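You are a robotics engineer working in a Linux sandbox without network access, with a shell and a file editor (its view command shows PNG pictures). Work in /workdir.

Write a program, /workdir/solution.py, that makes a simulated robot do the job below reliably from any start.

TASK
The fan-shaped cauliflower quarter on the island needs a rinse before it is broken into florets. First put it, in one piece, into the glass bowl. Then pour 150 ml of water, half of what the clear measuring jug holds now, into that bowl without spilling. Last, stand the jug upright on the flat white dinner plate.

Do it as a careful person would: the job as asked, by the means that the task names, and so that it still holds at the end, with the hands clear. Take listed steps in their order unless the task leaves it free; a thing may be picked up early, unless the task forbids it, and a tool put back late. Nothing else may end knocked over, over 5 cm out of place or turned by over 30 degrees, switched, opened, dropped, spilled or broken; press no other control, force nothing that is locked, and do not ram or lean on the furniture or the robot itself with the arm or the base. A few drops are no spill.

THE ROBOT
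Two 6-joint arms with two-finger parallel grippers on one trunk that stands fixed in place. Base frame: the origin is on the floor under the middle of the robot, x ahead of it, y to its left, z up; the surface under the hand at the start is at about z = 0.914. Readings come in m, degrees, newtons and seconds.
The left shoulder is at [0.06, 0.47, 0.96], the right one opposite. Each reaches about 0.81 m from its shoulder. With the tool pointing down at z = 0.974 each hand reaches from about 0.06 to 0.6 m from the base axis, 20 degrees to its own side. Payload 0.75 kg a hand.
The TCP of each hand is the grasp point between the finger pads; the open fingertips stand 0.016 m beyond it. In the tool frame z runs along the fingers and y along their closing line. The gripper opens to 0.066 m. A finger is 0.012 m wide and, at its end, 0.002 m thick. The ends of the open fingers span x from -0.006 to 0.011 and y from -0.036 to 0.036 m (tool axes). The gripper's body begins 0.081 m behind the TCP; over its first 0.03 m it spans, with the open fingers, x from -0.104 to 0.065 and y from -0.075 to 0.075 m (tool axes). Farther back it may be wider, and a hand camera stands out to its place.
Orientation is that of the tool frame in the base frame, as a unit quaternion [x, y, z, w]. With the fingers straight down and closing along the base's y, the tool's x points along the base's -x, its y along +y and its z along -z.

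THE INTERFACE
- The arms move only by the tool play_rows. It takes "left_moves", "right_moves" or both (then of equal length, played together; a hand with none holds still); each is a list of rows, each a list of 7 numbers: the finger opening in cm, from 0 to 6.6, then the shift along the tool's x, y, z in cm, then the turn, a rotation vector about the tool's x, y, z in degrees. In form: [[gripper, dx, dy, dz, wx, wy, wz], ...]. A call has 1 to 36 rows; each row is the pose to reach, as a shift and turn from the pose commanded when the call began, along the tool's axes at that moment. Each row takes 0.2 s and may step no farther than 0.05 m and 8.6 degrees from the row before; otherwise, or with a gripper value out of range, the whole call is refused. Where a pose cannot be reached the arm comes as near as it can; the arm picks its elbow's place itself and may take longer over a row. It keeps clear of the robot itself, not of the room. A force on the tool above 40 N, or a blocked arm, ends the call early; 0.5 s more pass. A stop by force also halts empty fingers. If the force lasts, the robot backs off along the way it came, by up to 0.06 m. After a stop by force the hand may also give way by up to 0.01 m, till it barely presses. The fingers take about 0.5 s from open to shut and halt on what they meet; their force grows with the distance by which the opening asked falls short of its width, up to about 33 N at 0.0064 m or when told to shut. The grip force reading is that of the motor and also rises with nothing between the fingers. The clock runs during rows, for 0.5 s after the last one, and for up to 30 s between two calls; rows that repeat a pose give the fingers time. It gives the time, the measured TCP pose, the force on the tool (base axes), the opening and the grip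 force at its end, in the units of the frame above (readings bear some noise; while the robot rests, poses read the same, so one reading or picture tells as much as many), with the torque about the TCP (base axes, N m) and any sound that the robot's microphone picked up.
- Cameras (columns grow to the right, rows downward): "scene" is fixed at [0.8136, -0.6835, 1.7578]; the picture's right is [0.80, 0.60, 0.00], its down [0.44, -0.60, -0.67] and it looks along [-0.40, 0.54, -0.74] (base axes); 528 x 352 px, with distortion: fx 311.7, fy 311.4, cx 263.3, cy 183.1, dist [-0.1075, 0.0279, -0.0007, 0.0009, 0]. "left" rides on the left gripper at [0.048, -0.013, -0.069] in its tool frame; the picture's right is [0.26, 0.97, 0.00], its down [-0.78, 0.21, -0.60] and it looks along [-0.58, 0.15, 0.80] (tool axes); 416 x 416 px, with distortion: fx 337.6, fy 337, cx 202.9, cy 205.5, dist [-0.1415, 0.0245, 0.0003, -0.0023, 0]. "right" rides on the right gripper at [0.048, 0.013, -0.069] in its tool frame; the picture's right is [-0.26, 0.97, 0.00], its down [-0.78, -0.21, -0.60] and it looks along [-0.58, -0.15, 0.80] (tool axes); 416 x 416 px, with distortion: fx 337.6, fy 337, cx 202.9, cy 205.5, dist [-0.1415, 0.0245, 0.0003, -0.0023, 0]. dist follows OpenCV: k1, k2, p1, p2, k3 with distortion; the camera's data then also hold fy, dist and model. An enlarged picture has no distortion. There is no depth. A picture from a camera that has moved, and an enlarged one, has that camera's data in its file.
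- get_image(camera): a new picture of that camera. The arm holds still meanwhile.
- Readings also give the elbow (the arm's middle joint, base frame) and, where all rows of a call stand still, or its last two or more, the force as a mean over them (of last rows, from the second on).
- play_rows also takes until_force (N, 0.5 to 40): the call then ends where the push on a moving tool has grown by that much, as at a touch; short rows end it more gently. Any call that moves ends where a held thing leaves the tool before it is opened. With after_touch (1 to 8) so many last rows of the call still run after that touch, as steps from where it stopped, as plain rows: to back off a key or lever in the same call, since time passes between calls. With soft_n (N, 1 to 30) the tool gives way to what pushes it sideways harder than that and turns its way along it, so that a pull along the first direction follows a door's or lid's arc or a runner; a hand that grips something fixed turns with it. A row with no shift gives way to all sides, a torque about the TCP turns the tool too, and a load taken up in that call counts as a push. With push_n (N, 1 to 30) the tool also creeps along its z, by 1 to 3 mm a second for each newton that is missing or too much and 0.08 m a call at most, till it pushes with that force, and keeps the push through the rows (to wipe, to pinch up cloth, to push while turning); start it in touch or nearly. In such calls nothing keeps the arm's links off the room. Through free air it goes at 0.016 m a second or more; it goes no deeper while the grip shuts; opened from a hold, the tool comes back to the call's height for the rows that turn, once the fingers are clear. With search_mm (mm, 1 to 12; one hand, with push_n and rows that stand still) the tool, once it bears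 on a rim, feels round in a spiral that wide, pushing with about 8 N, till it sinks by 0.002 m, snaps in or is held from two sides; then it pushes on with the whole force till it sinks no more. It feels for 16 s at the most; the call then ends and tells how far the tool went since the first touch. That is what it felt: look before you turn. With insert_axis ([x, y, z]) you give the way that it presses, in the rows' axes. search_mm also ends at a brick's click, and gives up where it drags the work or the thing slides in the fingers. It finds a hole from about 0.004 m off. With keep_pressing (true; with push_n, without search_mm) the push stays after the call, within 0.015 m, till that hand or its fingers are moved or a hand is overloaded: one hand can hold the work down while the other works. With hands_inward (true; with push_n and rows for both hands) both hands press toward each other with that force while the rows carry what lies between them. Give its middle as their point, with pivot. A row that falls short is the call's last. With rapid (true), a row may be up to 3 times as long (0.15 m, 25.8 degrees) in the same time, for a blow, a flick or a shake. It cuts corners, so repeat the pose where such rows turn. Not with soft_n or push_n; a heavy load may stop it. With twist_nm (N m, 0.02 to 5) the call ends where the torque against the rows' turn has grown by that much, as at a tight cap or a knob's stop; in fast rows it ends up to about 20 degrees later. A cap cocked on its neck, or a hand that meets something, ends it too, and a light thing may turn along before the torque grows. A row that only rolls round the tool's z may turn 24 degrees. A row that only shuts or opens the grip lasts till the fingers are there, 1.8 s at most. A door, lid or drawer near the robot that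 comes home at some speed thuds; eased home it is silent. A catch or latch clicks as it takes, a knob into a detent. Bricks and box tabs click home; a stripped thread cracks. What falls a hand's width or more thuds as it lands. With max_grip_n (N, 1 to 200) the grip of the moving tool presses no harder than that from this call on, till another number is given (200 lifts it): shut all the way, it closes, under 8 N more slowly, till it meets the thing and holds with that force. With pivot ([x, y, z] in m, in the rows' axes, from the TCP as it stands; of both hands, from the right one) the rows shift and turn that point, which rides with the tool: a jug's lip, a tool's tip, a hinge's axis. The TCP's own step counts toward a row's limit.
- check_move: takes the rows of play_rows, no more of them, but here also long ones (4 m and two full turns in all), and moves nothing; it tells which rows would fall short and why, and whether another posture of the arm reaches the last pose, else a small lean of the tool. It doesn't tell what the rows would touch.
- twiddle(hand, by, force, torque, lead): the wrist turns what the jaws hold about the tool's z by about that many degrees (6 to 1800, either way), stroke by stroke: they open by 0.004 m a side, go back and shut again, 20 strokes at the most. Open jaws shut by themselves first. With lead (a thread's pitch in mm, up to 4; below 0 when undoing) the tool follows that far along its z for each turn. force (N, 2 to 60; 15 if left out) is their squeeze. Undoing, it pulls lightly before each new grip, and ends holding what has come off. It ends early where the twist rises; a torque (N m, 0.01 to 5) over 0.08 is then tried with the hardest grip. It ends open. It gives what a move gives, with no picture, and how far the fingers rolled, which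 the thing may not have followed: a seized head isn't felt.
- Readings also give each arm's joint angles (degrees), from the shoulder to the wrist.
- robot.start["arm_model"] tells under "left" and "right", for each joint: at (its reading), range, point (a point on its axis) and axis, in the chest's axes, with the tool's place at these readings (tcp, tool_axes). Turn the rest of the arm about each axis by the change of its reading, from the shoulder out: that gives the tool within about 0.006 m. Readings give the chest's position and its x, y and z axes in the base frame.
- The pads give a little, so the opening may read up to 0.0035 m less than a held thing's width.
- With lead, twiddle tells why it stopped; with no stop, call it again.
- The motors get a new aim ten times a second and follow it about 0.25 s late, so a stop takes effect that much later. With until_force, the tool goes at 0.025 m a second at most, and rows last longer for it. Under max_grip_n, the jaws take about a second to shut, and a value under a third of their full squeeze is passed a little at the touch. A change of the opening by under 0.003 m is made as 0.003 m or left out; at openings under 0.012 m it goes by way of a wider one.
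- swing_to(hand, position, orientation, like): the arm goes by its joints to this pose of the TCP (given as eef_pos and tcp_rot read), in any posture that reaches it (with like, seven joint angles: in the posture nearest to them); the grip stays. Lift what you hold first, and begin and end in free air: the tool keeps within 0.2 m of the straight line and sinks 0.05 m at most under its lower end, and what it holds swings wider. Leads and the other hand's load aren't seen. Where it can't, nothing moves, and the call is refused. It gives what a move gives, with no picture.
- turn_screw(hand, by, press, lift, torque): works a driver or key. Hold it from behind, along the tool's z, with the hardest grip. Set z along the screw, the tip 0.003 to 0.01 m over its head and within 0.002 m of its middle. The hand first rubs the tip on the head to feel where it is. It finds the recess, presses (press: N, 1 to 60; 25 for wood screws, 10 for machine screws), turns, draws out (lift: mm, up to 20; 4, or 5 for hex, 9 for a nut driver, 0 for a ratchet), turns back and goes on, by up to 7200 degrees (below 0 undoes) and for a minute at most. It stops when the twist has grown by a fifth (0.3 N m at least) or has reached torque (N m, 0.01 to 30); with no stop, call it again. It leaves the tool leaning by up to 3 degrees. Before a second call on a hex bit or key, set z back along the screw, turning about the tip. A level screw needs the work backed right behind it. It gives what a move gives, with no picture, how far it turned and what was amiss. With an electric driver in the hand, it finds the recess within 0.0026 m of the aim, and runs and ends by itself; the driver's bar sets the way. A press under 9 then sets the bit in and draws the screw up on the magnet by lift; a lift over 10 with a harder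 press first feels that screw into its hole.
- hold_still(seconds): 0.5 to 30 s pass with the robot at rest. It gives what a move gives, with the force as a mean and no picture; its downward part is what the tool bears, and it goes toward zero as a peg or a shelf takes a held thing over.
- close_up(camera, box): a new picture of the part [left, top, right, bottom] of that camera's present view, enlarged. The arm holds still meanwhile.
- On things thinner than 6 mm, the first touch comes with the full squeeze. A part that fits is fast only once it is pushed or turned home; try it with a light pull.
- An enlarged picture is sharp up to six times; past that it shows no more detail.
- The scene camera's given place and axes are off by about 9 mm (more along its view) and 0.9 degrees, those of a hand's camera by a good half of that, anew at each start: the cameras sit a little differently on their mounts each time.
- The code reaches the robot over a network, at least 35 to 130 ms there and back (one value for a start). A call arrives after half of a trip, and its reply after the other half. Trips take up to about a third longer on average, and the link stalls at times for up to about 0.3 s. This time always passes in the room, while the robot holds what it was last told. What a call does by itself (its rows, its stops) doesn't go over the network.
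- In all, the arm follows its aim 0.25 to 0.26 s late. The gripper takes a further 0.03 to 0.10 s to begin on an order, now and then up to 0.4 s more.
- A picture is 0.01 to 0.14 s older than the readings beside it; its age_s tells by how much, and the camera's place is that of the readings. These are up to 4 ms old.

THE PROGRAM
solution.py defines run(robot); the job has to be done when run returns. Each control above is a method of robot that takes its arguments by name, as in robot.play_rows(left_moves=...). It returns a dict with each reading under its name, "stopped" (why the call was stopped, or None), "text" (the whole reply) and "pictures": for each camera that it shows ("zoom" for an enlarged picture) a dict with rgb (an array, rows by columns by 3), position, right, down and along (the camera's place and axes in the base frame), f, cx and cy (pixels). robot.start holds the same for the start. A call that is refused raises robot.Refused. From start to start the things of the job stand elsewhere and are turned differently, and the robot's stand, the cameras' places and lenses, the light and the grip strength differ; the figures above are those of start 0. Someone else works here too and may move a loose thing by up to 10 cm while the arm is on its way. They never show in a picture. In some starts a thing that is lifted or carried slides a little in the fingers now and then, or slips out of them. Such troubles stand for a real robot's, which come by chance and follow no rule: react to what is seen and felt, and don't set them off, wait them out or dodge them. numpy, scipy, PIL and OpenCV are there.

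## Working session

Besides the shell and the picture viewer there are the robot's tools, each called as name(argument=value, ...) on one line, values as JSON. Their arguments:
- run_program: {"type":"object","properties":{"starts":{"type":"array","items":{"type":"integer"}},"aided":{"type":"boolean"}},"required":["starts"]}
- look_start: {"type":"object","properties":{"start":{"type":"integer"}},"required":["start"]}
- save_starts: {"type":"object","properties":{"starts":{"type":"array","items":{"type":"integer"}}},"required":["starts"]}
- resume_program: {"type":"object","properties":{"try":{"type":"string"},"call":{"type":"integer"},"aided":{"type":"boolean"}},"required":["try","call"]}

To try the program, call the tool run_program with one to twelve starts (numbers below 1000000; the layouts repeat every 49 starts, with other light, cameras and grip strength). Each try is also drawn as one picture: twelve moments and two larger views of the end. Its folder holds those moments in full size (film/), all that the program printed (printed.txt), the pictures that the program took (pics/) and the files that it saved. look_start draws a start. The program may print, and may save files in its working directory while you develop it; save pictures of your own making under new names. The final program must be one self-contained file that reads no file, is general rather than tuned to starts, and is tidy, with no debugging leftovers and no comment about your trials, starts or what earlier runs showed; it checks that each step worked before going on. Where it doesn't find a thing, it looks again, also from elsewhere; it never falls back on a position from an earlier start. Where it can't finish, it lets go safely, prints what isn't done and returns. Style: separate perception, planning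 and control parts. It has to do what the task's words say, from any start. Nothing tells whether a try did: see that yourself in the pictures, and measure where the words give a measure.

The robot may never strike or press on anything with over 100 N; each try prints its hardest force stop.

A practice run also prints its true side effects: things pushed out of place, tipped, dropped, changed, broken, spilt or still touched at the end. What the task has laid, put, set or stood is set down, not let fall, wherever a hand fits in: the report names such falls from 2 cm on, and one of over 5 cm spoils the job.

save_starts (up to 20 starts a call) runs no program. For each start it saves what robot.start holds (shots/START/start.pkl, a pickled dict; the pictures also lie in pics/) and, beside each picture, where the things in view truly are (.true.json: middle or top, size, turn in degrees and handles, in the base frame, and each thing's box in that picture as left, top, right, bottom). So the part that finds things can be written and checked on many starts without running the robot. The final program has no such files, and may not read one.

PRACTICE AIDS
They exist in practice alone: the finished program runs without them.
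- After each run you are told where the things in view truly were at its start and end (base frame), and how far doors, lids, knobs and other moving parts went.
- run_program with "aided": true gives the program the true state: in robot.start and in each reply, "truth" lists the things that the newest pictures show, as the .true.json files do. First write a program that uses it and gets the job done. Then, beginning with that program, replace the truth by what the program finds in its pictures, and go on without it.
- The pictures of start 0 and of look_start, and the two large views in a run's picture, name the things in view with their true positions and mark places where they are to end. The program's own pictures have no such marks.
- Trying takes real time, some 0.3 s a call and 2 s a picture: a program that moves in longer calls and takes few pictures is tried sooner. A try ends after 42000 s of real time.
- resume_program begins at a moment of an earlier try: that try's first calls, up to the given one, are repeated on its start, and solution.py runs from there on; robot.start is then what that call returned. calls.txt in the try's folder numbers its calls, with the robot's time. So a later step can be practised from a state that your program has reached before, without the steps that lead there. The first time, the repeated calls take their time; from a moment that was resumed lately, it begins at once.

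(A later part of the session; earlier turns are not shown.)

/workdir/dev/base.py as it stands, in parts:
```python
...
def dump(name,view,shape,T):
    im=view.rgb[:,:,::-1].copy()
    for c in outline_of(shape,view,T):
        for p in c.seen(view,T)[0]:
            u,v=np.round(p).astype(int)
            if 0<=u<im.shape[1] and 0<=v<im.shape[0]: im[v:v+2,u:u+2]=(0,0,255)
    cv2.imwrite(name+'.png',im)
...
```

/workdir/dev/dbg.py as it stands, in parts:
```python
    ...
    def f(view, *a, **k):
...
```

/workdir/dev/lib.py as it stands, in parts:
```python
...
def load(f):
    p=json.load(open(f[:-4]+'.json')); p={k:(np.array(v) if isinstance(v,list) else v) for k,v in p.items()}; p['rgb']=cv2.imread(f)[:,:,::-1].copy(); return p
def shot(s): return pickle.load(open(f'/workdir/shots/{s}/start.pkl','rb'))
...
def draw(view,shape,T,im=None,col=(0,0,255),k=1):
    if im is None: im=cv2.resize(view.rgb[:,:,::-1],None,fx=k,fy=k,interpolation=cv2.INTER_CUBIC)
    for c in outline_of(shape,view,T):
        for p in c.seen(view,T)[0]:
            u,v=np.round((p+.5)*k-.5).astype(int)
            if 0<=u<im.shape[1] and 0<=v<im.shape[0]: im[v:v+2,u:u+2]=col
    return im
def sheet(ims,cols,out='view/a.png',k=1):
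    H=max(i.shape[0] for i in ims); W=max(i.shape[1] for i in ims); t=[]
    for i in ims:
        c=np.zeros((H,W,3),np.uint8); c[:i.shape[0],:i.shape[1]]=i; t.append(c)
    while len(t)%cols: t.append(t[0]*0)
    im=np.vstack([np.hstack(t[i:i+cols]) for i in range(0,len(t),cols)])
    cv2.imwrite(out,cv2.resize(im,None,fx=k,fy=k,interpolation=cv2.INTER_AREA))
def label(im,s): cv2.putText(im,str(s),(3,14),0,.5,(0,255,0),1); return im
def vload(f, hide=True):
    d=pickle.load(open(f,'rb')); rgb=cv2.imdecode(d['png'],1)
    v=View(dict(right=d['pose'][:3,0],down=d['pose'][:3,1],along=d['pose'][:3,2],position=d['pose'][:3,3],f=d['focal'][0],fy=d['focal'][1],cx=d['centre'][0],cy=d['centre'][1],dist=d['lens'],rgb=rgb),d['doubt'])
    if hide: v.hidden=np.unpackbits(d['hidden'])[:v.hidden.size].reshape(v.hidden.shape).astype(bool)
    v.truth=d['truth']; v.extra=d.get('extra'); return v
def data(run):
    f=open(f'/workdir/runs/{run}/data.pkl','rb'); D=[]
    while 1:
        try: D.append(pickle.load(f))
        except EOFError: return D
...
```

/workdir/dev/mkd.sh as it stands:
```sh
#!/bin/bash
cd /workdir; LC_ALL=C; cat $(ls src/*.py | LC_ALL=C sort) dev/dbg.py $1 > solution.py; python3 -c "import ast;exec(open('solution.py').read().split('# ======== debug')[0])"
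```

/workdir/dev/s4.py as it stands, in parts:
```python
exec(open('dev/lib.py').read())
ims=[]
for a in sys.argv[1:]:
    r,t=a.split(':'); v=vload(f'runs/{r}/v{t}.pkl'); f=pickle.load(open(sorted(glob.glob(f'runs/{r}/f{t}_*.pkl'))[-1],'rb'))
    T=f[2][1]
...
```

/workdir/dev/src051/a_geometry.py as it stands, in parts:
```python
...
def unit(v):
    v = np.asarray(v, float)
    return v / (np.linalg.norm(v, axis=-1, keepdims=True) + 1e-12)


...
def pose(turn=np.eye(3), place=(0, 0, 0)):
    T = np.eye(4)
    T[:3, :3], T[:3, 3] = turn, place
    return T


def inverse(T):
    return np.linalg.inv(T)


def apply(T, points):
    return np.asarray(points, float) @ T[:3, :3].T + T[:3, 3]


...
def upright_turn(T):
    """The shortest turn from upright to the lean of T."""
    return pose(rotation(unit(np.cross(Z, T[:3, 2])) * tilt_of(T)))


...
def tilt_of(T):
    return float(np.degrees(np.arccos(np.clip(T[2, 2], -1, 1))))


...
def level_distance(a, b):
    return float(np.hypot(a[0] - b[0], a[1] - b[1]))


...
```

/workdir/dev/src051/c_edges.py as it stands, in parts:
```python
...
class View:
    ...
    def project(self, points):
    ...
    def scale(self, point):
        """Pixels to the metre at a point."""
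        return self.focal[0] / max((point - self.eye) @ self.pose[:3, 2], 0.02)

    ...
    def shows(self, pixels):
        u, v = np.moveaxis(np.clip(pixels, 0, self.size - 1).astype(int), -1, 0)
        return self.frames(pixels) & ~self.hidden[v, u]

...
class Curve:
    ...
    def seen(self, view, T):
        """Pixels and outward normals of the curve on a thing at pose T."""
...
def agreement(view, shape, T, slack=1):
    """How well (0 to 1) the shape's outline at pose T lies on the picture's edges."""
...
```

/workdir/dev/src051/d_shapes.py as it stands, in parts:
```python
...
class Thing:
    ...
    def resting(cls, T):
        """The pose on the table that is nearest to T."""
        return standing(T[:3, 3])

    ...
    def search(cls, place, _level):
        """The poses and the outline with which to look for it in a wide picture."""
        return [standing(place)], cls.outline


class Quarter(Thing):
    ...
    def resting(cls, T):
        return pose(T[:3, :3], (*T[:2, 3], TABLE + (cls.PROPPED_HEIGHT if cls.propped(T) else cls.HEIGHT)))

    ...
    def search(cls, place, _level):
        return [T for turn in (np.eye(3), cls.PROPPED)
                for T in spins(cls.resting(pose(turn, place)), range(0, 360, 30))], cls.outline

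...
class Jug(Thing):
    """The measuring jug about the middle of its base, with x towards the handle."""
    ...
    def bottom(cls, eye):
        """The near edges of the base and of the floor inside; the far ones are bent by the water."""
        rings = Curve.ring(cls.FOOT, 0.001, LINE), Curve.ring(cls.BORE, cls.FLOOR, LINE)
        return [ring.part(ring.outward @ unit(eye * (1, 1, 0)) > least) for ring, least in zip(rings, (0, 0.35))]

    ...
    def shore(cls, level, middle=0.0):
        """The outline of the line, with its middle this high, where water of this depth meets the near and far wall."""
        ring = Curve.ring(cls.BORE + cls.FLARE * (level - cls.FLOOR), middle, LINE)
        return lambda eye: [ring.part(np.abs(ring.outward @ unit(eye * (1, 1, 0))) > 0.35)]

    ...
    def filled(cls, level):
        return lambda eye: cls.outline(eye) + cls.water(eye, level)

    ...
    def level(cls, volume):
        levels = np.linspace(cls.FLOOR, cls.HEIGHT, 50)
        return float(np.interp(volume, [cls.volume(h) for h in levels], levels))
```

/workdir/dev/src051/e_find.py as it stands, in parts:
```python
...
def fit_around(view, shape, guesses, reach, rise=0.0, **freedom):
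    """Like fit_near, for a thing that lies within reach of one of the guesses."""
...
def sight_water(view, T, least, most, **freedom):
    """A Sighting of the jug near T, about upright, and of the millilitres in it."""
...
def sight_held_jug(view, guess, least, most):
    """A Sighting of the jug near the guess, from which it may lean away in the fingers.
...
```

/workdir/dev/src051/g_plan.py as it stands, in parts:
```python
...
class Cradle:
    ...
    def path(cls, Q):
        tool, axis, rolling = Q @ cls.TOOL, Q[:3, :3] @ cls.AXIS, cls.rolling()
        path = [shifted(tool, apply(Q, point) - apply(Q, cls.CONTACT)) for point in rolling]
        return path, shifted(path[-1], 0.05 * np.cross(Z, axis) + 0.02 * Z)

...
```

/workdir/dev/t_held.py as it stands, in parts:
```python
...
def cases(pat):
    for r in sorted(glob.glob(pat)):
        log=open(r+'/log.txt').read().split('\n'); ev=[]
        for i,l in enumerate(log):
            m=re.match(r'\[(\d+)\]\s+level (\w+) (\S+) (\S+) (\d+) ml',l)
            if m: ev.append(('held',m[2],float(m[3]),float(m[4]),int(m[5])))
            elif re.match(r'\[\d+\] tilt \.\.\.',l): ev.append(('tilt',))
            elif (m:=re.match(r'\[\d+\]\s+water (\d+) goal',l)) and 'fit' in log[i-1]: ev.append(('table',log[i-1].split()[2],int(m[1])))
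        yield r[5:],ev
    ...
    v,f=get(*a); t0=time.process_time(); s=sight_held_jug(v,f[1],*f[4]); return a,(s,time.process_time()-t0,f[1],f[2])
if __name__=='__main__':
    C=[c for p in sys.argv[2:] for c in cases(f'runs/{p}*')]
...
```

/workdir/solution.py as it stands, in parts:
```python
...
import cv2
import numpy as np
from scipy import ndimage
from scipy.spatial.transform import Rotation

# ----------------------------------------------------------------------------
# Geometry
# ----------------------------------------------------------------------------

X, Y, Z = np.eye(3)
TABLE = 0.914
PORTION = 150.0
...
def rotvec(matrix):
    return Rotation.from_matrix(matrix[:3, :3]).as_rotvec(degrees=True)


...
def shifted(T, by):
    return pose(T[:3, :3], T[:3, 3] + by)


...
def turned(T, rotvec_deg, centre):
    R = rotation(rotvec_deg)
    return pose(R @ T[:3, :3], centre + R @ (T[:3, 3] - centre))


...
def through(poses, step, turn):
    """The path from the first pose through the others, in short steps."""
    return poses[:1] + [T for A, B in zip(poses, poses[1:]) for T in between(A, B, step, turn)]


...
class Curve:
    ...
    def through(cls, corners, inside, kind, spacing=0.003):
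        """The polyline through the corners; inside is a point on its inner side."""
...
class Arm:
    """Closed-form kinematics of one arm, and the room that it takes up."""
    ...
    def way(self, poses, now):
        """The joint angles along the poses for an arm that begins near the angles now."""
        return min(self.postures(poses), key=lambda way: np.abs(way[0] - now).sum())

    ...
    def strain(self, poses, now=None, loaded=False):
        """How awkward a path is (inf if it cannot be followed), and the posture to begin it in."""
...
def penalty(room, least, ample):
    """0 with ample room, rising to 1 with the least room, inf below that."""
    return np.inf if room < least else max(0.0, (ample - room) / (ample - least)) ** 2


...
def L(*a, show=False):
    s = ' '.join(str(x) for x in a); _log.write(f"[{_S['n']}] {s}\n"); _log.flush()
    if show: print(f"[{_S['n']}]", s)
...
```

View /workdir/view/a.png

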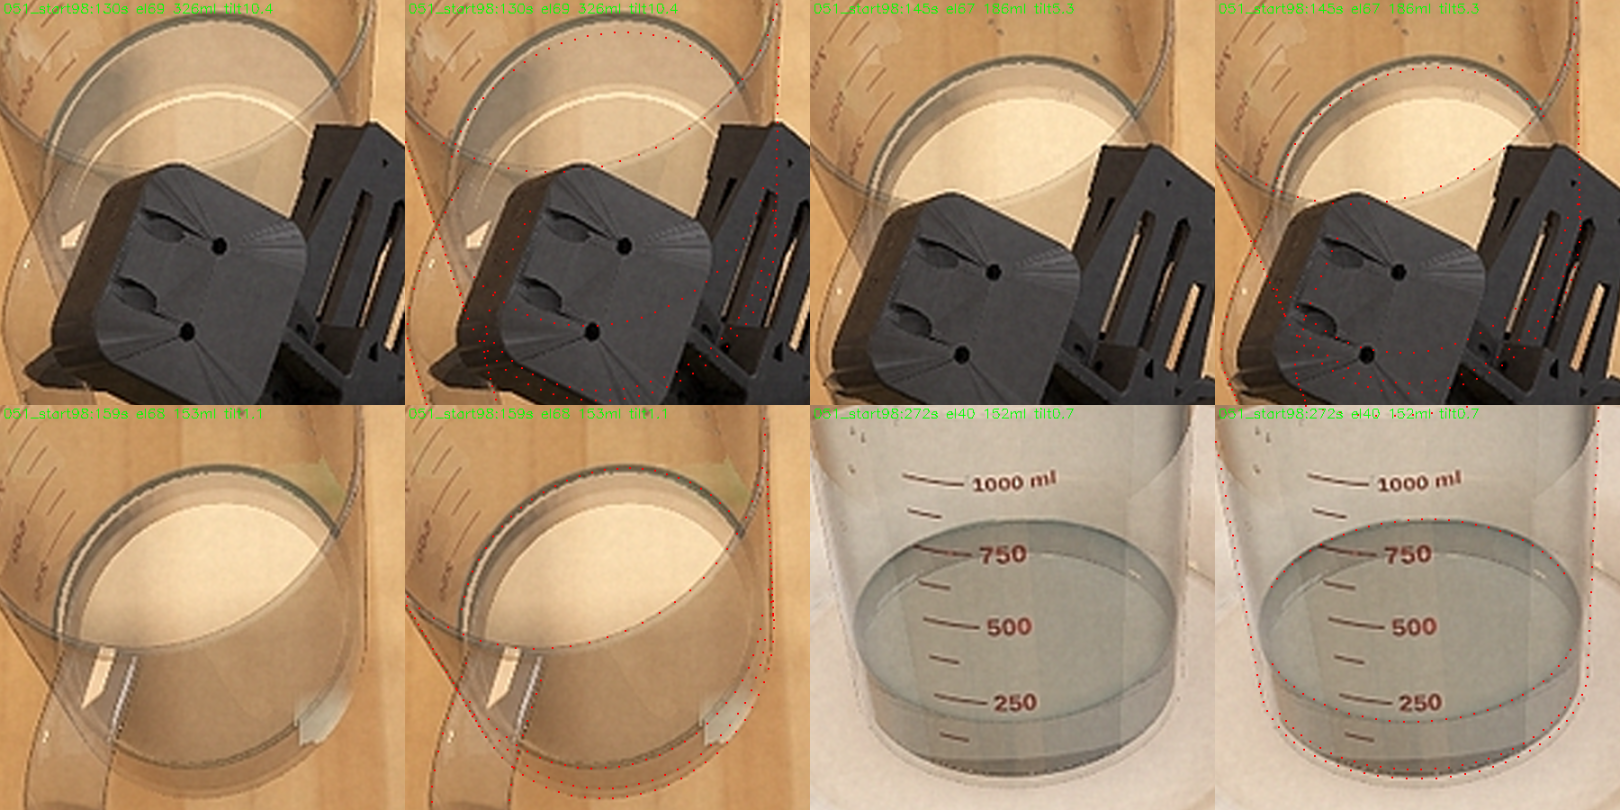

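```bash
cd /workdir && cat > dev/t_lev.py <<'EOF'
exec(open('dev/lib.py').read())
import multiprocessing as mp, re, os
def cases(run):
    C=[]; phase=0
    for l in open(f'runs/{run}/log.txt'):
        n=int(l[1:l.index(']')]) if l[0]=='[' else 0
        if ' tilt ...' in l: phase+=1
        if m:=re.search(r'level (\w+) ',l): C.append((run,m[1],phase,'held'))
        if m:=re.search(r'fit (\d+s) Jug',l): last=m[1]
        if re.search(r'\]   water',l) and not (C and int(C[-1][1][:3])==n): C.append((run,last,phase,'stand'))
    return [c for c in C if c[2] in (0,phase)]
def one(c):
    r,t,phase,kind=c
    try:
        v=vload(f'runs/{r}/v{t}.pkl'); f=pickle.load(open(sorted(glob.glob(f'runs/{r}/f{t}_*.pkl'))[-1],'rb'))
    except Exception: return
    b=(70,260) if phase else (240,360)
    if kind=='held':
        if len(f)<4: return
        v.pose=f[3]; v.doubt=(0,.3); s=sight_held_jug(v,f[1],*b)
    else: s=sight_water(v,fit_around(v,Jug.filled(Jug.level(150 if phase else 300)),[Jug.resting(f[1])],.02)[1],*b)
    T=s.pose; eye=apply(inverse(T),v.eye); el=np.degrees(np.arcsin(unit(v.eye-T[:3,3])[2]))
    vis=lambda cs:np.mean(np.concatenate([v.shows(c.seen(v,T)[0]) for c in cs]))
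    return dict(run=r,tag=t,phase=phase,kind=kind,vol=s.volume,score=s.score,ws=s.water_score,el=el,base=vis(Jug.bottom(eye)),bs=agreement(v,Jug.bottom,T),tilt=tilt_of(T),px=v.scale(T[:3,3])/1000,z=T[2,3],T=T,near=level_distance(T[:3,3],v.eye))
if __name__=='__main__':
    runs=[os.path.basename(d) for p in sys.argv[2:] for d in sorted(glob.glob(f'runs/{p}_*'))]
    C=[c for r in runs for c in cases(r)]; print(len(C))
    with mp.Pool(2) as p: O=[o for o in p.map(one,C,4) if o]
    pickle.dump(O,open(f'dev/{sys.argv[1]}.pkl','wb'))
EOF
time python3 dev/t_lev.py lev 048 049 051
cat > dev/t_lev2.py <<'EOF'
exec(open('dev/lib.py').read())
O=pickle.load(open(f'dev/{sys.argv[1]}.pkl','rb'))
for run in sorted({o['run'] for o in O}):
    s=run[:3]+':'+run[9:]
    for ph in (False,True):
        R=[o for o in O if o['run']==run and bool(o['phase'])==ph and o['ws']>.3]; 
        groups=[]
        for o in R:
            k=(o['kind'][0]+(o['tag'][3] if o['tag'][3]!='s' else ''),round(o['el']/4))
            if groups and groups[-1][0]==k: groups[-1][1].append(o)
            else: groups.append((k,[o]))
        s+=' |' if ph else ''
        for k,g in groups: s+=f" {k[0]}{np.median([o['vol'] for o in g]):.0f}@{g[0]['el']:.0f}"+(f"b{g[0]['base']:.1f}" if g[0]['base']<.9 else '')+(f"t{g[0]['tilt']:.0f}" if g[0]['tilt']>5 else '')
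    print(s)
EOF
python3 dev/t_lev2.py lev
```

```text
Traceback (most recent call last):
  File "/workdir/dev/t_lev.py", line 27, in <module>
    C=[c for r in runs for c in cases(r)]; print(len(C))
                                ~~~~~^^^
  File "/workdir/dev/t_lev.py", line 10, in cases
    if re.search(r'\]   water',l) and not (C and int(C[-1][1][:3])==n): C.append((run,last,phase,'stand'))
                                                 ~~~^^^^^^^^^^^^^^
ValueError: invalid literal for int() with base 10: 'is'

real	0m0.322s
user	0m0.482s
sys	0m0.044s
Traceback (most recent call last):
  File "/workdir/dev/t_lev2.py", line 2, in <module>
    O=pickle.load(open(f'dev/{sys.argv[1]}.pkl','rb'))
                  ~~~~^^^^^^^^^^^^^^^^^^^^^^^^^^^^^^^
FileNotFoundError: [Errno 2] No such file or directory: 'dev/lev.pkl'
```

```bash
cd /workdir && sed -i "s/r'level (\\\\w+) '/r'level (\\\\d+\\\\w) '/" dev/t_lev.py && grep -n "level (" dev/t_lev.py && time python3 dev/t_lev.py lev 048 049 051 && python3 dev/t_lev2.py lev
```

```text
8:        if m:=re.search(r'level (\d+\w) ',l): C.append((run,m[1],phase,'held'))
448
048:61 s301@47 h252@55t10 s301@47 h257@55b0.7t10 s304@47 h280@55b0.7t10 | h150@56 h130@37b0.5 s134@39
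048:62 s305@43 h299@35 hr304@43 h300@35 hr303@43 | h151@35 h148@48 s142@49
048:64 s303@42 s300@42 h312@32 | h132@32t9 s117@43 h105@48 s111@51
048:65 s301@55 h308@59 hr304@44 h307@59 hr305@44 | h153@60t6 h150@48 s140@49
048:66 s295@63 s294@62 s296@65 s291@62 h312@55 | h138@56 s137@58
048:67 s301@43 s297@42 s299@42 h303@44 | h148@44 h141@33 s137@35
048:68 s305@49 h301@68t5 | h158@68 h165@39b0.7 s164@40
048:70 s299@63 s297@62 h308@56t5 hr307@43t5 | h137@57 s141@57
048:71 s300@56 h306@52 | h145@52 h154@63 s149@64
048:75 s305@50 h309@67 | h143@68 h153@42b0.8 s154@43
048:76 s304@44 h288@38t5 | h161@37t7
048:77 s306@54 h306@53b0.2t8 s301@52 h306@43 | h177@44t10 h177@61t10 s164@62
049:78 s302@52 h300@66t5 |
049:79 s308@41 h299@37b0.9t8 hr306@34t7 h299@37b0.9t8 hr305@34t8 | h154@36t9 h160@49 s166@50
049:80 s304@54 s304@55 h308@46 | h151@45 h138@61 s141@62
049:82 s299@61 h309@59t6 |
049:83 s299@46 h295@38 | h157@38 h152@48 s149@50
049:84 s304@48 h309@52t13 hr300@46t12 s302@49 h306@50 | h139@51t9 hr137@45t8 h138@51t9 hr138@45t8 h138@51t9 hr137@45t8 h130@38 s132@39
049:85 s301@41 h309@40 | h161@40 h154@31 s152@34
049:86 s301@61 h308@57t8 | h110@56t6 h103@73b0.7t6
049:87 s297@52 h300@50 hr302@35b0.9 | h164@50 hr172@31b0.8 h165@50 hr177@33b0.8 h158@54 s158@56
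049:88 s305@49 h299@44 | h159@44 h152@56 s154@58
049:89 s305@52 h312@57b0.5t10 hr305@45t9 | h159@56b0.8t5 h142@42 s134@45
049:91 s305@49 s303@50 h307@53 | h159@54 h152@41 s152@42
051:100 s308@52 s308@50 h297@44 | h166@45 h149@58 s151@60
051:101 s302@37 h297@33 | h157@33 h156@30 s160@31
051:102 s307@50 h307@48b0.6 hl295@36 h308@48b0.6 hl294@36 h308@48b0.6 hl293@36 h305@48b0.6 hl294@36 | h160@47b0.7t11 hl128@37t11 h163@48b0.7t11 hl124@37t12 h97@55b0.5t11 s160@56b0.6
051:103 s304@52 h311@58 | h161@60 h152@42t7 s156@44
051:104 s313@54 h311@57t6 | h157@57 h156@47 s150@48
051:92 s303@47 h311@50 h312@50 hr302@43 h310@50 | h160@50 h147@36 s149@38
051:93 s303@60 s299@57 h299@54 | h156@54 h162@65 s152@66
051:94 s301@61 h317@58t6 | h156@58 h146@66 s136@67
051:95 s302@58 s300@58 h302@56 | h143@56 h141@67 s140@67
051:97 s305@53 h302@48 | h150@48t8 h133@61 s137@62
051:98 s305@50 s305@50 h327@69b0.0t10 | h185@67b0.0t5 s147@68 h158@38 s153@40
051:99 s304@63 h294@78 | h129@79 s119@78 h175@51b0.8 s166@52
real	3m17.980s
user	6m27.176s
sys	0m4.615s
```

```bash
cd /workdir && cp solution.py dev/sol051.py && cat > dev/mk_dump.py <<'EOF'
exec(open('dev/lib.py').read())
import re
st=shot(0); out=[]
for a in sys.argv[1:]:
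    run,which=a.split(':'); L=open(f'runs/{run}/log.txt').read().split('\n')
    rel=[i for i,l in enumerate(L) if ' REL ' in l and ' water ' in L[i-1]]
    i=rel[0 if which=='first' else -1] if not which.isdigit() else None
    n=int(L[i][1:L[i].index(']')]) if i else int(which)
    d=[d for d in data(run) if d['n']<=n and d['held']][-1]
    f=[f for f in sorted(glob.glob(f'runs/{run}/f*s_*.pkl')) if int(f.split('/')[-1][1:4])<=n and pickle.load(open(f,'rb'))[0]=='held'][-1]
    J=pickle.load(open(f,'rb'))[1]; arm=Arm(d['side'],st); held=inverse(J)@d['pose']; best=None
    for back,aside,spin in itertools.product((0.0,.02,.04,.06),(-.06,-.03,0,.03,.06),(-45,-30,-15,0,15,30,45)):
        K=turned(shifted(J,J[:3,0]*back+J[:3,1]*aside+Z*.06),Z*spin,J[:3,3])
        path=through([d['pose']]+[turned(K,-K[:3,1]*t,apply(K,(0,0,.07)))@held for t in np.arange(0,101,5)],.01,3)[1:]
        c=arm.strain(path,d['q'],True)[0]+np.abs(np.diff(arm.way(path,d['q']),axis=0)).max()/10
        lip=apply(path[-1]@inverse(held),Jug.LIP); c+=penalty(level_distance(lip,apply(J,(-.212,0,0))),.13,.16)
        if best is None or c<best[0]: best=c,path
    path=best[1]; calls=[]; last=d['pose']
    for k in range(0,len(path),36):
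        calls.append([[0,*(100*(inverse(last)@T)[:3,3]).round(3).tolist(),*rotvec(inverse(last)@T).round(3).tolist()] for T in path[k:k+36]]); last=path[k:k+36][-1]
    out.append((d['side'],d['pose'][:3,3].tolist(),calls)); print(run,n,d['side'],round(best[0],1),open(f'runs/{run}/calls.txt').read().split('\n')[n-1][:60])
open('solution.py','w').write(f'''import numpy as np
D={out!r}
def run(robot):
    r=robot.hold_still(seconds=0.5)
    side,p,calls=min(D,key=lambda d:np.linalg.norm(np.subtract(d[1],r[d[0]+"_eef_pos"])))
    for c in calls:
        r=robot.play_rows(**{{side+"_moves":c}})
        if r["stopped"]: print(r["stopped"])
    robot.hold_still(seconds=12)
''')
EOF
python3 dev/mk_dump.py 051_start94:last 051_start100:last 051_start102:last 051_start97:last 051_start92:last 051_start101:last 051_start99:220 051_start104:last; head -3 runs/051_start94/calls.txt
```

```text
051_start94 242 left 0.5 242 413.1 s close_up
051_start100 215 left 0.5 215 348.4 s close_up
051_start102 187 right 0.5 187 261.5 s close_up
051_start97 203 left 0.5 203 367.2 s close_up
051_start92 235 left 0.5 235 403.8 s close_up
051_start101 179 right 0.7 179 374.8 s close_up
051_start99 220 left 0.5 220 340.2 s close_up
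051_start104 197 left 0.5 197 320.6 s close_up
1 0.3 s get_image
2 0.9 s close_up
3 1.4 s get_image
```

resume_program(try="051_start94", call=242, aided=true)

```text
start 94: the program ran to its end; ended at 438 s after 4 calls; force stops 0; side effects: jug tipped; spilled 137 ml or g; jug is still touched; something was spilt; picture: runs/052_start94/film.png
truly, at the start (base frame, m): cored cauliflower quarter middle [0.556, 0.381, 0.976], turned -90.0 degrees; glass bowl middle [0.505, 0.2, 0.961], turned -86.0 degrees; measuring jug middle [0.42, -0.035, 0.986], turned 4.0 degrees; dinner plate middle [0.46, -0.27, 0.926], turned -90.0 degrees; cauliflower leaf middle [0.519, 0.335, 0.943], turned -90.0 degrees; cauliflower floret middle [0.537, 0.347, 0.954], turned -90.0 degrees; cauliflower floret middle [0.519, 0.366, 0.943], turned -90.0 degrees; cauliflower floret middle [0.515, 0.406, 0.947], turned -90.0 degrees; cauliflower floret middle [0.585, 0.363, 0.968], turned -90.0 degrees; cauliflower floret middle [0.53, 0.431, 0.968], turned -90.0 degrees; cauliflower floret middle [0.575, 0.379, 0.942], turned -90.0 degrees; cauliflower floret middle [0.56, 0.416, 0.947], turned -90.0 degrees
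truly, at the end (base frame, m): cored cauliflower quarter middle [0.55, 0.151, 0.974], turned -56.0 degrees; glass bowl middle [0.529, 0.151, 0.961], turned -86.0 degrees; measuring jug middle [0.328, -0.021, 1.106], turned -7.0 degrees; dinner plate middle [0.46, -0.27, 0.926], turned -90.0 degrees; cauliflower floret middle [0.509, 0.163, 1.013], turned -56.0 degrees; cauliflower floret middle [0.495, 0.146, 0.985], turned -56.0 degrees; cauliflower floret middle [0.51, 0.127, 0.951], turned -56.0 degrees; cauliflower leaf middle [0.521, 0.111, 0.929], turned -56.0 degrees; cauliflower floret middle [0.536, 0.127, 0.94], turned -56.0 degrees; cauliflower floret middle [0.57, 0.166, 0.949], turned -56.0 degrees
```

resume_program(try="051_start100", call=215, aided=true)

```text
start 100: the program ran to its end; ended at 373 s after 4 calls; force stops 0; side effects: jug tipped; spilled 164 ml or g; jug is still touched; something was spilt; picture: runs/053_start100/film.png
truly, at the start (base frame, m): cored cauliflower quarter middle [0.506, 0.381, 0.976], turned -90.0 degrees; glass bowl middle [0.44, 0.175, 0.961], turned -83.0 degrees; measuring jug middle [0.45, -0.049, 0.986], turned 6.0 degrees; dinner plate middle [0.375, -0.303, 0.926], turned 93.0 degrees; cauliflower leaf middle [0.469, 0.335, 0.943], turned -90.0 degrees; cauliflower floret middle [0.487, 0.347, 0.954], turned -90.0 degrees; cauliflower floret middle [0.469, 0.366, 0.943], turned -90.0 degrees; cauliflower floret middle [0.465, 0.406, 0.947], turned -90.0 degrees; cauliflower floret middle [0.535, 0.363, 0.968], turned -90.0 degrees; cauliflower floret middle [0.48, 0.431, 0.968], turned -90.0 degrees; cauliflower floret middle [0.525, 0.379, 0.942], turned -90.0 degrees
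truly, at the end (base frame, m): cored cauliflower quarter middle [0.455, 0.157, 0.976], turned -99.0 degrees; glass bowl middle [0.44, 0.175, 0.961], turned -83.0 degrees; measuring jug middle [0.274, -0.042, 1.128], turned -2.0 degrees; dinner plate middle [0.413, -0.343, 0.926], turned 93.0 degrees; cauliflower floret middle [0.433, 0.196, 1.012], turned -99.0 degrees; cauliflower floret middle [0.412, 0.192, 0.984], turned -99.0 degrees; cauliflower floret middle [0.41, 0.166, 0.952], turned -99.0 degrees; cauliflower floret middle [0.429, 0.147, 0.941], turned -99.0 degrees; cauliflower leaf middle [0.407, 0.146, 0.93], turned -99.0 degrees; cauliflower floret middle [0.457, 0.202, 0.98], turned -99.0 degrees; cauliflower floret middle [0.48, 0.153, 0.951], turned -99.0 degrees
```

resume_program(try="051_start102", call=187, aided=true)

```text
start 102: the program ran to its end; ended at 286 s after 4 calls; force stops 0; side effects: jug tipped; spilled 151 ml or g; jug is still touched; something was spilt; picture: runs/054_start102/film.png
truly, at the start (base frame, m): cored cauliflower quarter middle [0.456, 0.281, 0.976], turned -90.0 degrees; glass bowl middle [0.369, 0.095, 0.961], turned 97.0 degrees; measuring jug middle [0.356, -0.133, 0.986], turned -92.0 degrees; dinner plate middle [0.36, -0.37, 0.926], turned -90.0 degrees; cauliflower floret middle [0.43, 0.331, 0.968], turned -90.0 degrees; cauliflower floret middle [0.415, 0.306, 0.947], turned -90.0 degrees; cauliflower floret middle [0.419, 0.266, 0.943], turned -90.0 degrees; cauliflower floret middle [0.437, 0.247, 0.954], turned -90.0 degrees; cauliflower floret middle [0.485, 0.263, 0.968], turned -90.0 degrees
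truly, at the end (base frame, m): glass bowl middle [0.369, 0.095, 0.961], turned 97.0 degrees; measuring jug middle [0.514, -0.15, 1.111], turned 114.0 degrees; dinner plate middle [0.36, -0.37, 0.926], turned -90.0 degrees; cauliflower floret middle [0.361, 0.111, 1.013], turned -94.0 degrees; cauliflower floret middle [0.339, 0.106, 0.985], turned -94.0 degrees; cauliflower floret middle [0.34, 0.083, 0.951], turned -94.0 degrees; cauliflower crumb middle [0.717, -0.168, 0.995], turned -90.0 degrees; cauliflower floret middle [0.36, 0.066, 0.94], turned -94.0 degrees; cauliflower crumb middle [0.742, -0.202, 0.996], turned -90.0 degrees; cauliflower crumb middle [0.733, -0.245, 0.994], turned -90.0 degrees; cauliflower crumb middle [0.715, -0.295, 0.995], turned -90.0 degrees; stalk sliver middle [0.731, -0.27, 0.993], turned -90.0 degrees; pale leaf rib middle [0.782, -0.193, 0.998], turned -90.0 degrees; round chopping block middle [0.75, -0.251, 0.953], turned -90.0 degrees; cauliflower core middle [0.788, -0.298, 1.02], turned -90.0 degrees; green leaf scrap middle [0.862, -0.179, 0.997], turned -90.0 degrees
```

resume_program(try="051_start97", call=203, aided=true)

```text
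start 97: the program ran to its end; ended at 392 s after 4 calls; force stops 0; side effects: jug tipped; spilled 147 ml or g; jug is still touched; something was spilt; picture: runs/055_start97/film.png
truly, at the start (base frame, m): cored cauliflower quarter middle [0.556, 0.381, 0.976], turned -90.0 degrees; glass bowl middle [0.509, 0.215, 0.961], turned -90.0 degrees; measuring jug middle [0.459, 0.03, 0.986], turned 3.0 degrees; dinner plate middle [0.431, -0.342, 0.926], turned 3.0 degrees; cauliflower leaf middle [0.519, 0.335, 0.943], turned -90.0 degrees; cauliflower floret middle [0.537, 0.347, 0.954], turned -90.0 degrees; cauliflower floret middle [0.519, 0.366, 0.943], turned -90.0 degrees; cauliflower floret middle [0.515, 0.406, 0.947], turned -90.0 degrees; cauliflower floret middle [0.53, 0.431, 0.968], turned -90.0 degrees; cauliflower floret middle [0.585, 0.363, 0.968], turned -90.0 degrees; cauliflower floret middle [0.575, 0.379, 0.942], turned -90.0 degrees
truly, at the end (base frame, m): cored cauliflower quarter middle [0.526, 0.196, 0.976], turned -96.0 degrees; glass bowl middle [0.509, 0.215, 0.961], turned -90.0 degrees; measuring jug middle [0.342, -0.013, 1.108], turned -1.0 degrees; dinner plate middle [0.431, -0.342, 0.926], turned 3.0 degrees; cauliflower floret middle [0.502, 0.233, 1.012], turned -96.0 degrees; cauliflower floret middle [0.481, 0.229, 0.984], turned -96.0 degrees; cauliflower floret middle [0.501, 0.185, 0.941], turned -96.0 degrees; cauliflower floret middle [0.482, 0.204, 0.951], turned -96.0 degrees; cauliflower leaf middle [0.479, 0.183, 0.929], turned -96.0 degrees; cauliflower floret middle [0.526, 0.241, 0.98], turned -96.0 degrees; cauliflower floret middle [0.551, 0.192, 0.952], turned -96.0 degrees
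```

```bash
cd /workdir && LC_ALL=C; cat $(ls src/*.py | LC_ALL=C sort) > solution.py
grep -E "level " runs/048_start61/log.txt | head -8 | tr '\n' ' '; echo; grep -E "level " runs/051_start102/log.txt | tail -6 | tr '\n' ' '; python3 - <<'EOF'
exec(open('dev/lib.py').read())
O=pickle.load(open('dev/lev.pkl','rb'))
for o in O:
    if o['kind']=='held' and (o['tilt']>8.5 or o['base']<.75): print(o['run'][9:],o['tag'],f"{o['vol']:.0f} s{o['score']:.2f} w{o['ws']:.2f} el{o['el']:.0f} b{o['base']:.1f} bs{o['bs']:.2f} t{o['tilt']:.0f}",end=' | ')
EOF
```

```text
[161]   level 161s 0.56 0.00 187 ml [212]   level 212s 0.54 0.00 178 ml [271]   level 271s 0.49 0.53 263 ml [275]   level 275s 0.52 0.79 260 ml [292]   level 292s 0.55 0.59 70 ml [296]   level 296l 0.58 0.77 202 ml [300]   level 300s 0.61 0.90 205 ml [315]   level 315s 0.61 0.82 177 ml 
[165]   level 165l 0.59 0.62 181 ml [175]   level 175s 0.57 0.71 160 ml [179]   level 179l 0.57 0.64 128 ml [183]   level 183s 0.58 0.73 163 ml [187]   level 187l 0.58 0.65 124 ml [197]   level 197s 0.52 0.51 97 ml 61 161s 252 s0.48 w0.55 el55 b1.0 bs0.58 t10 | 61 212s 257 s0.41 w0.62 el55 b0.7 bs0.52 t10 | 61 271s 261 s0.43 w0.54 el55 b0.7 bs0.46 t10 | 61 275s 300 s0.53 w0.75 el56 b0.3 bs0.48 t2 | 61 371s 130 s0.64 w0.69 el37 b0.5 bs0.58 t1 | 64 229s 132 s0.67 w0.66 el32 b1.0 bs0.71 t9 | 64 233s 132 s0.68 w0.68 el32 b1.0 bs0.73 t9 | 68 276s 165 s0.71 w0.83 el39 b0.7 bs0.59 t1 | 77 225s 306 s0.63 w0.65 el53 b0.2 bs0.23 t8 | 77 380s 177 s0.71 w0.82 el44 b1.0 bs0.76 t10 | 77 384s 177 s0.69 w0.81 el44 b1.0 bs0.75 t10 | 77 397s 177 s0.75 w0.75 el61 b1.0 bs0.68 t10 | 79 265s 155 s0.67 w0.78 el36 b1.0 bs0.77 t9 | 79 269s 154 s0.67 w0.80 el36 b1.0 bs0.79 t9 | 84 166s 308 s0.60 w0.75 el52 b1.0 bs0.58 t13 | 84 170s 309 s0.57 w0.76 el52 b1.0 bs0.62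 t13 | 84 174r 300 s0.60 w0.78 el46 b1.0 bs0.63 t12 | 84 290s 139 s0.60 w0.87 el51 b1.0 bs0.67 t9 | 84 298s 138 s0.61 w0.88 el51 b1.0 bs0.71 t9 | 84 306s 138 s0.61 w0.87 el51 b1.0 bs0.68 t9 | 86 337s 103 s0.71 w0.74 el73 b0.7 bs0.54 t6 | 89 135s 312 s0.71 w0.84 el57 b0.5 bs0.50 t10 | 89 139s 313 s0.69 w0.84 el57 b0.5 bs0.48 t10 | 89 143r 305 s0.57 w0.79 el45 b0.9 bs0.72 t9 | 102 114s 307 s0.59 w0.72 el48 b0.6 bs0.52 t4 | 102 122s 308 s0.59 w0.74 el48 b0.6 bs0.51 t3 | 102 130s 308 s0.59 w0.74 el48 b0.6 bs0.53 t4 | 102 138s 305 s0.59 w0.74 el48 b0.6 bs0.53 t4 | 102 175s 160 s0.57 w0.71 el47 b0.7 bs0.58 t11 | 102 179l 128 s0.58 w0.64 el37 b1.0 bs0.47 t11 | 102 183s 163 s0.58 w0.73 el48 b0.7 bs0.58 t11 | 102 187l 124 s0.58 w0.65 el37 b1.0 bs0.46 t12 | 102 197s 97 s0.52 w0.51 el55 b0.5 bs0.42 t11 | 98 126s 326 s0.63 w0.71 el69 b0.0 bs0.01 t10 | 98 130s 327 s0.63 w0.71 el69 b0.0 bs0.01 t10 | 98 141s 185 s0.64 w0.73 el67 b0.0 bs0.00 t5 | 98 145s 185 s0.64 w0.74 el67 b0.0 bs0.00 t5 | 
```

```bash
cd /workdir && cat > dev/s5.py <<'EOF'
exec(open('dev/lib.py').read())
O=pickle.load(open(f'dev/{sys.argv[1]}.pkl','rb')); ims=[]
for a in sys.argv[2:]:
    r,t=a.split(':'); o=[o for o in O if o['run'].endswith('start'+r) and o['tag']==t][0]; r=o['run']
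    v=vload(f'runs/{r}/v{t}.pkl'); f=pickle.load(open(sorted(glob.glob(f'runs/{r}/f{t}_*.pkl'))[-1],'rb'))
    if f[0]=='held': v.pose=f[3]
    T=o['T']; k=2; c=v.project(apply(T,(0.01,0,.06))); x0,y0=np.maximum((c-(112,125)).astype(int),0)
    raw=cv2.resize(v.rgb[:,:,::-1],None,fx=k,fy=k,interpolation=cv2.INTER_CUBIC); raw=(255*(raw/255)**.7).astype(np.uint8)
    d=draw(v,Jug.outline,T,raw.copy(),k=k); draw(v,Jug.shore(Jug.level(o['vol'])),pose((inverse(upright_turn(T))@T)[:3,:3],apply(T,Z*Jug.level(o['vol']))),d,(0,255,0),k)
    for im in (raw,d): ims.append(label(im[y0*k:(y0+250)*k,x0*k:(x0+225)*k].copy(),f"{a} {o['vol']:.0f}ml tilt{o['tilt']:.0f}"))
sheet(ims,4,k=0.95)
EOF
python3 dev/s5.py lev 61:271s 102:179l 102:183s 94:242s
```

```text
(no output)
```

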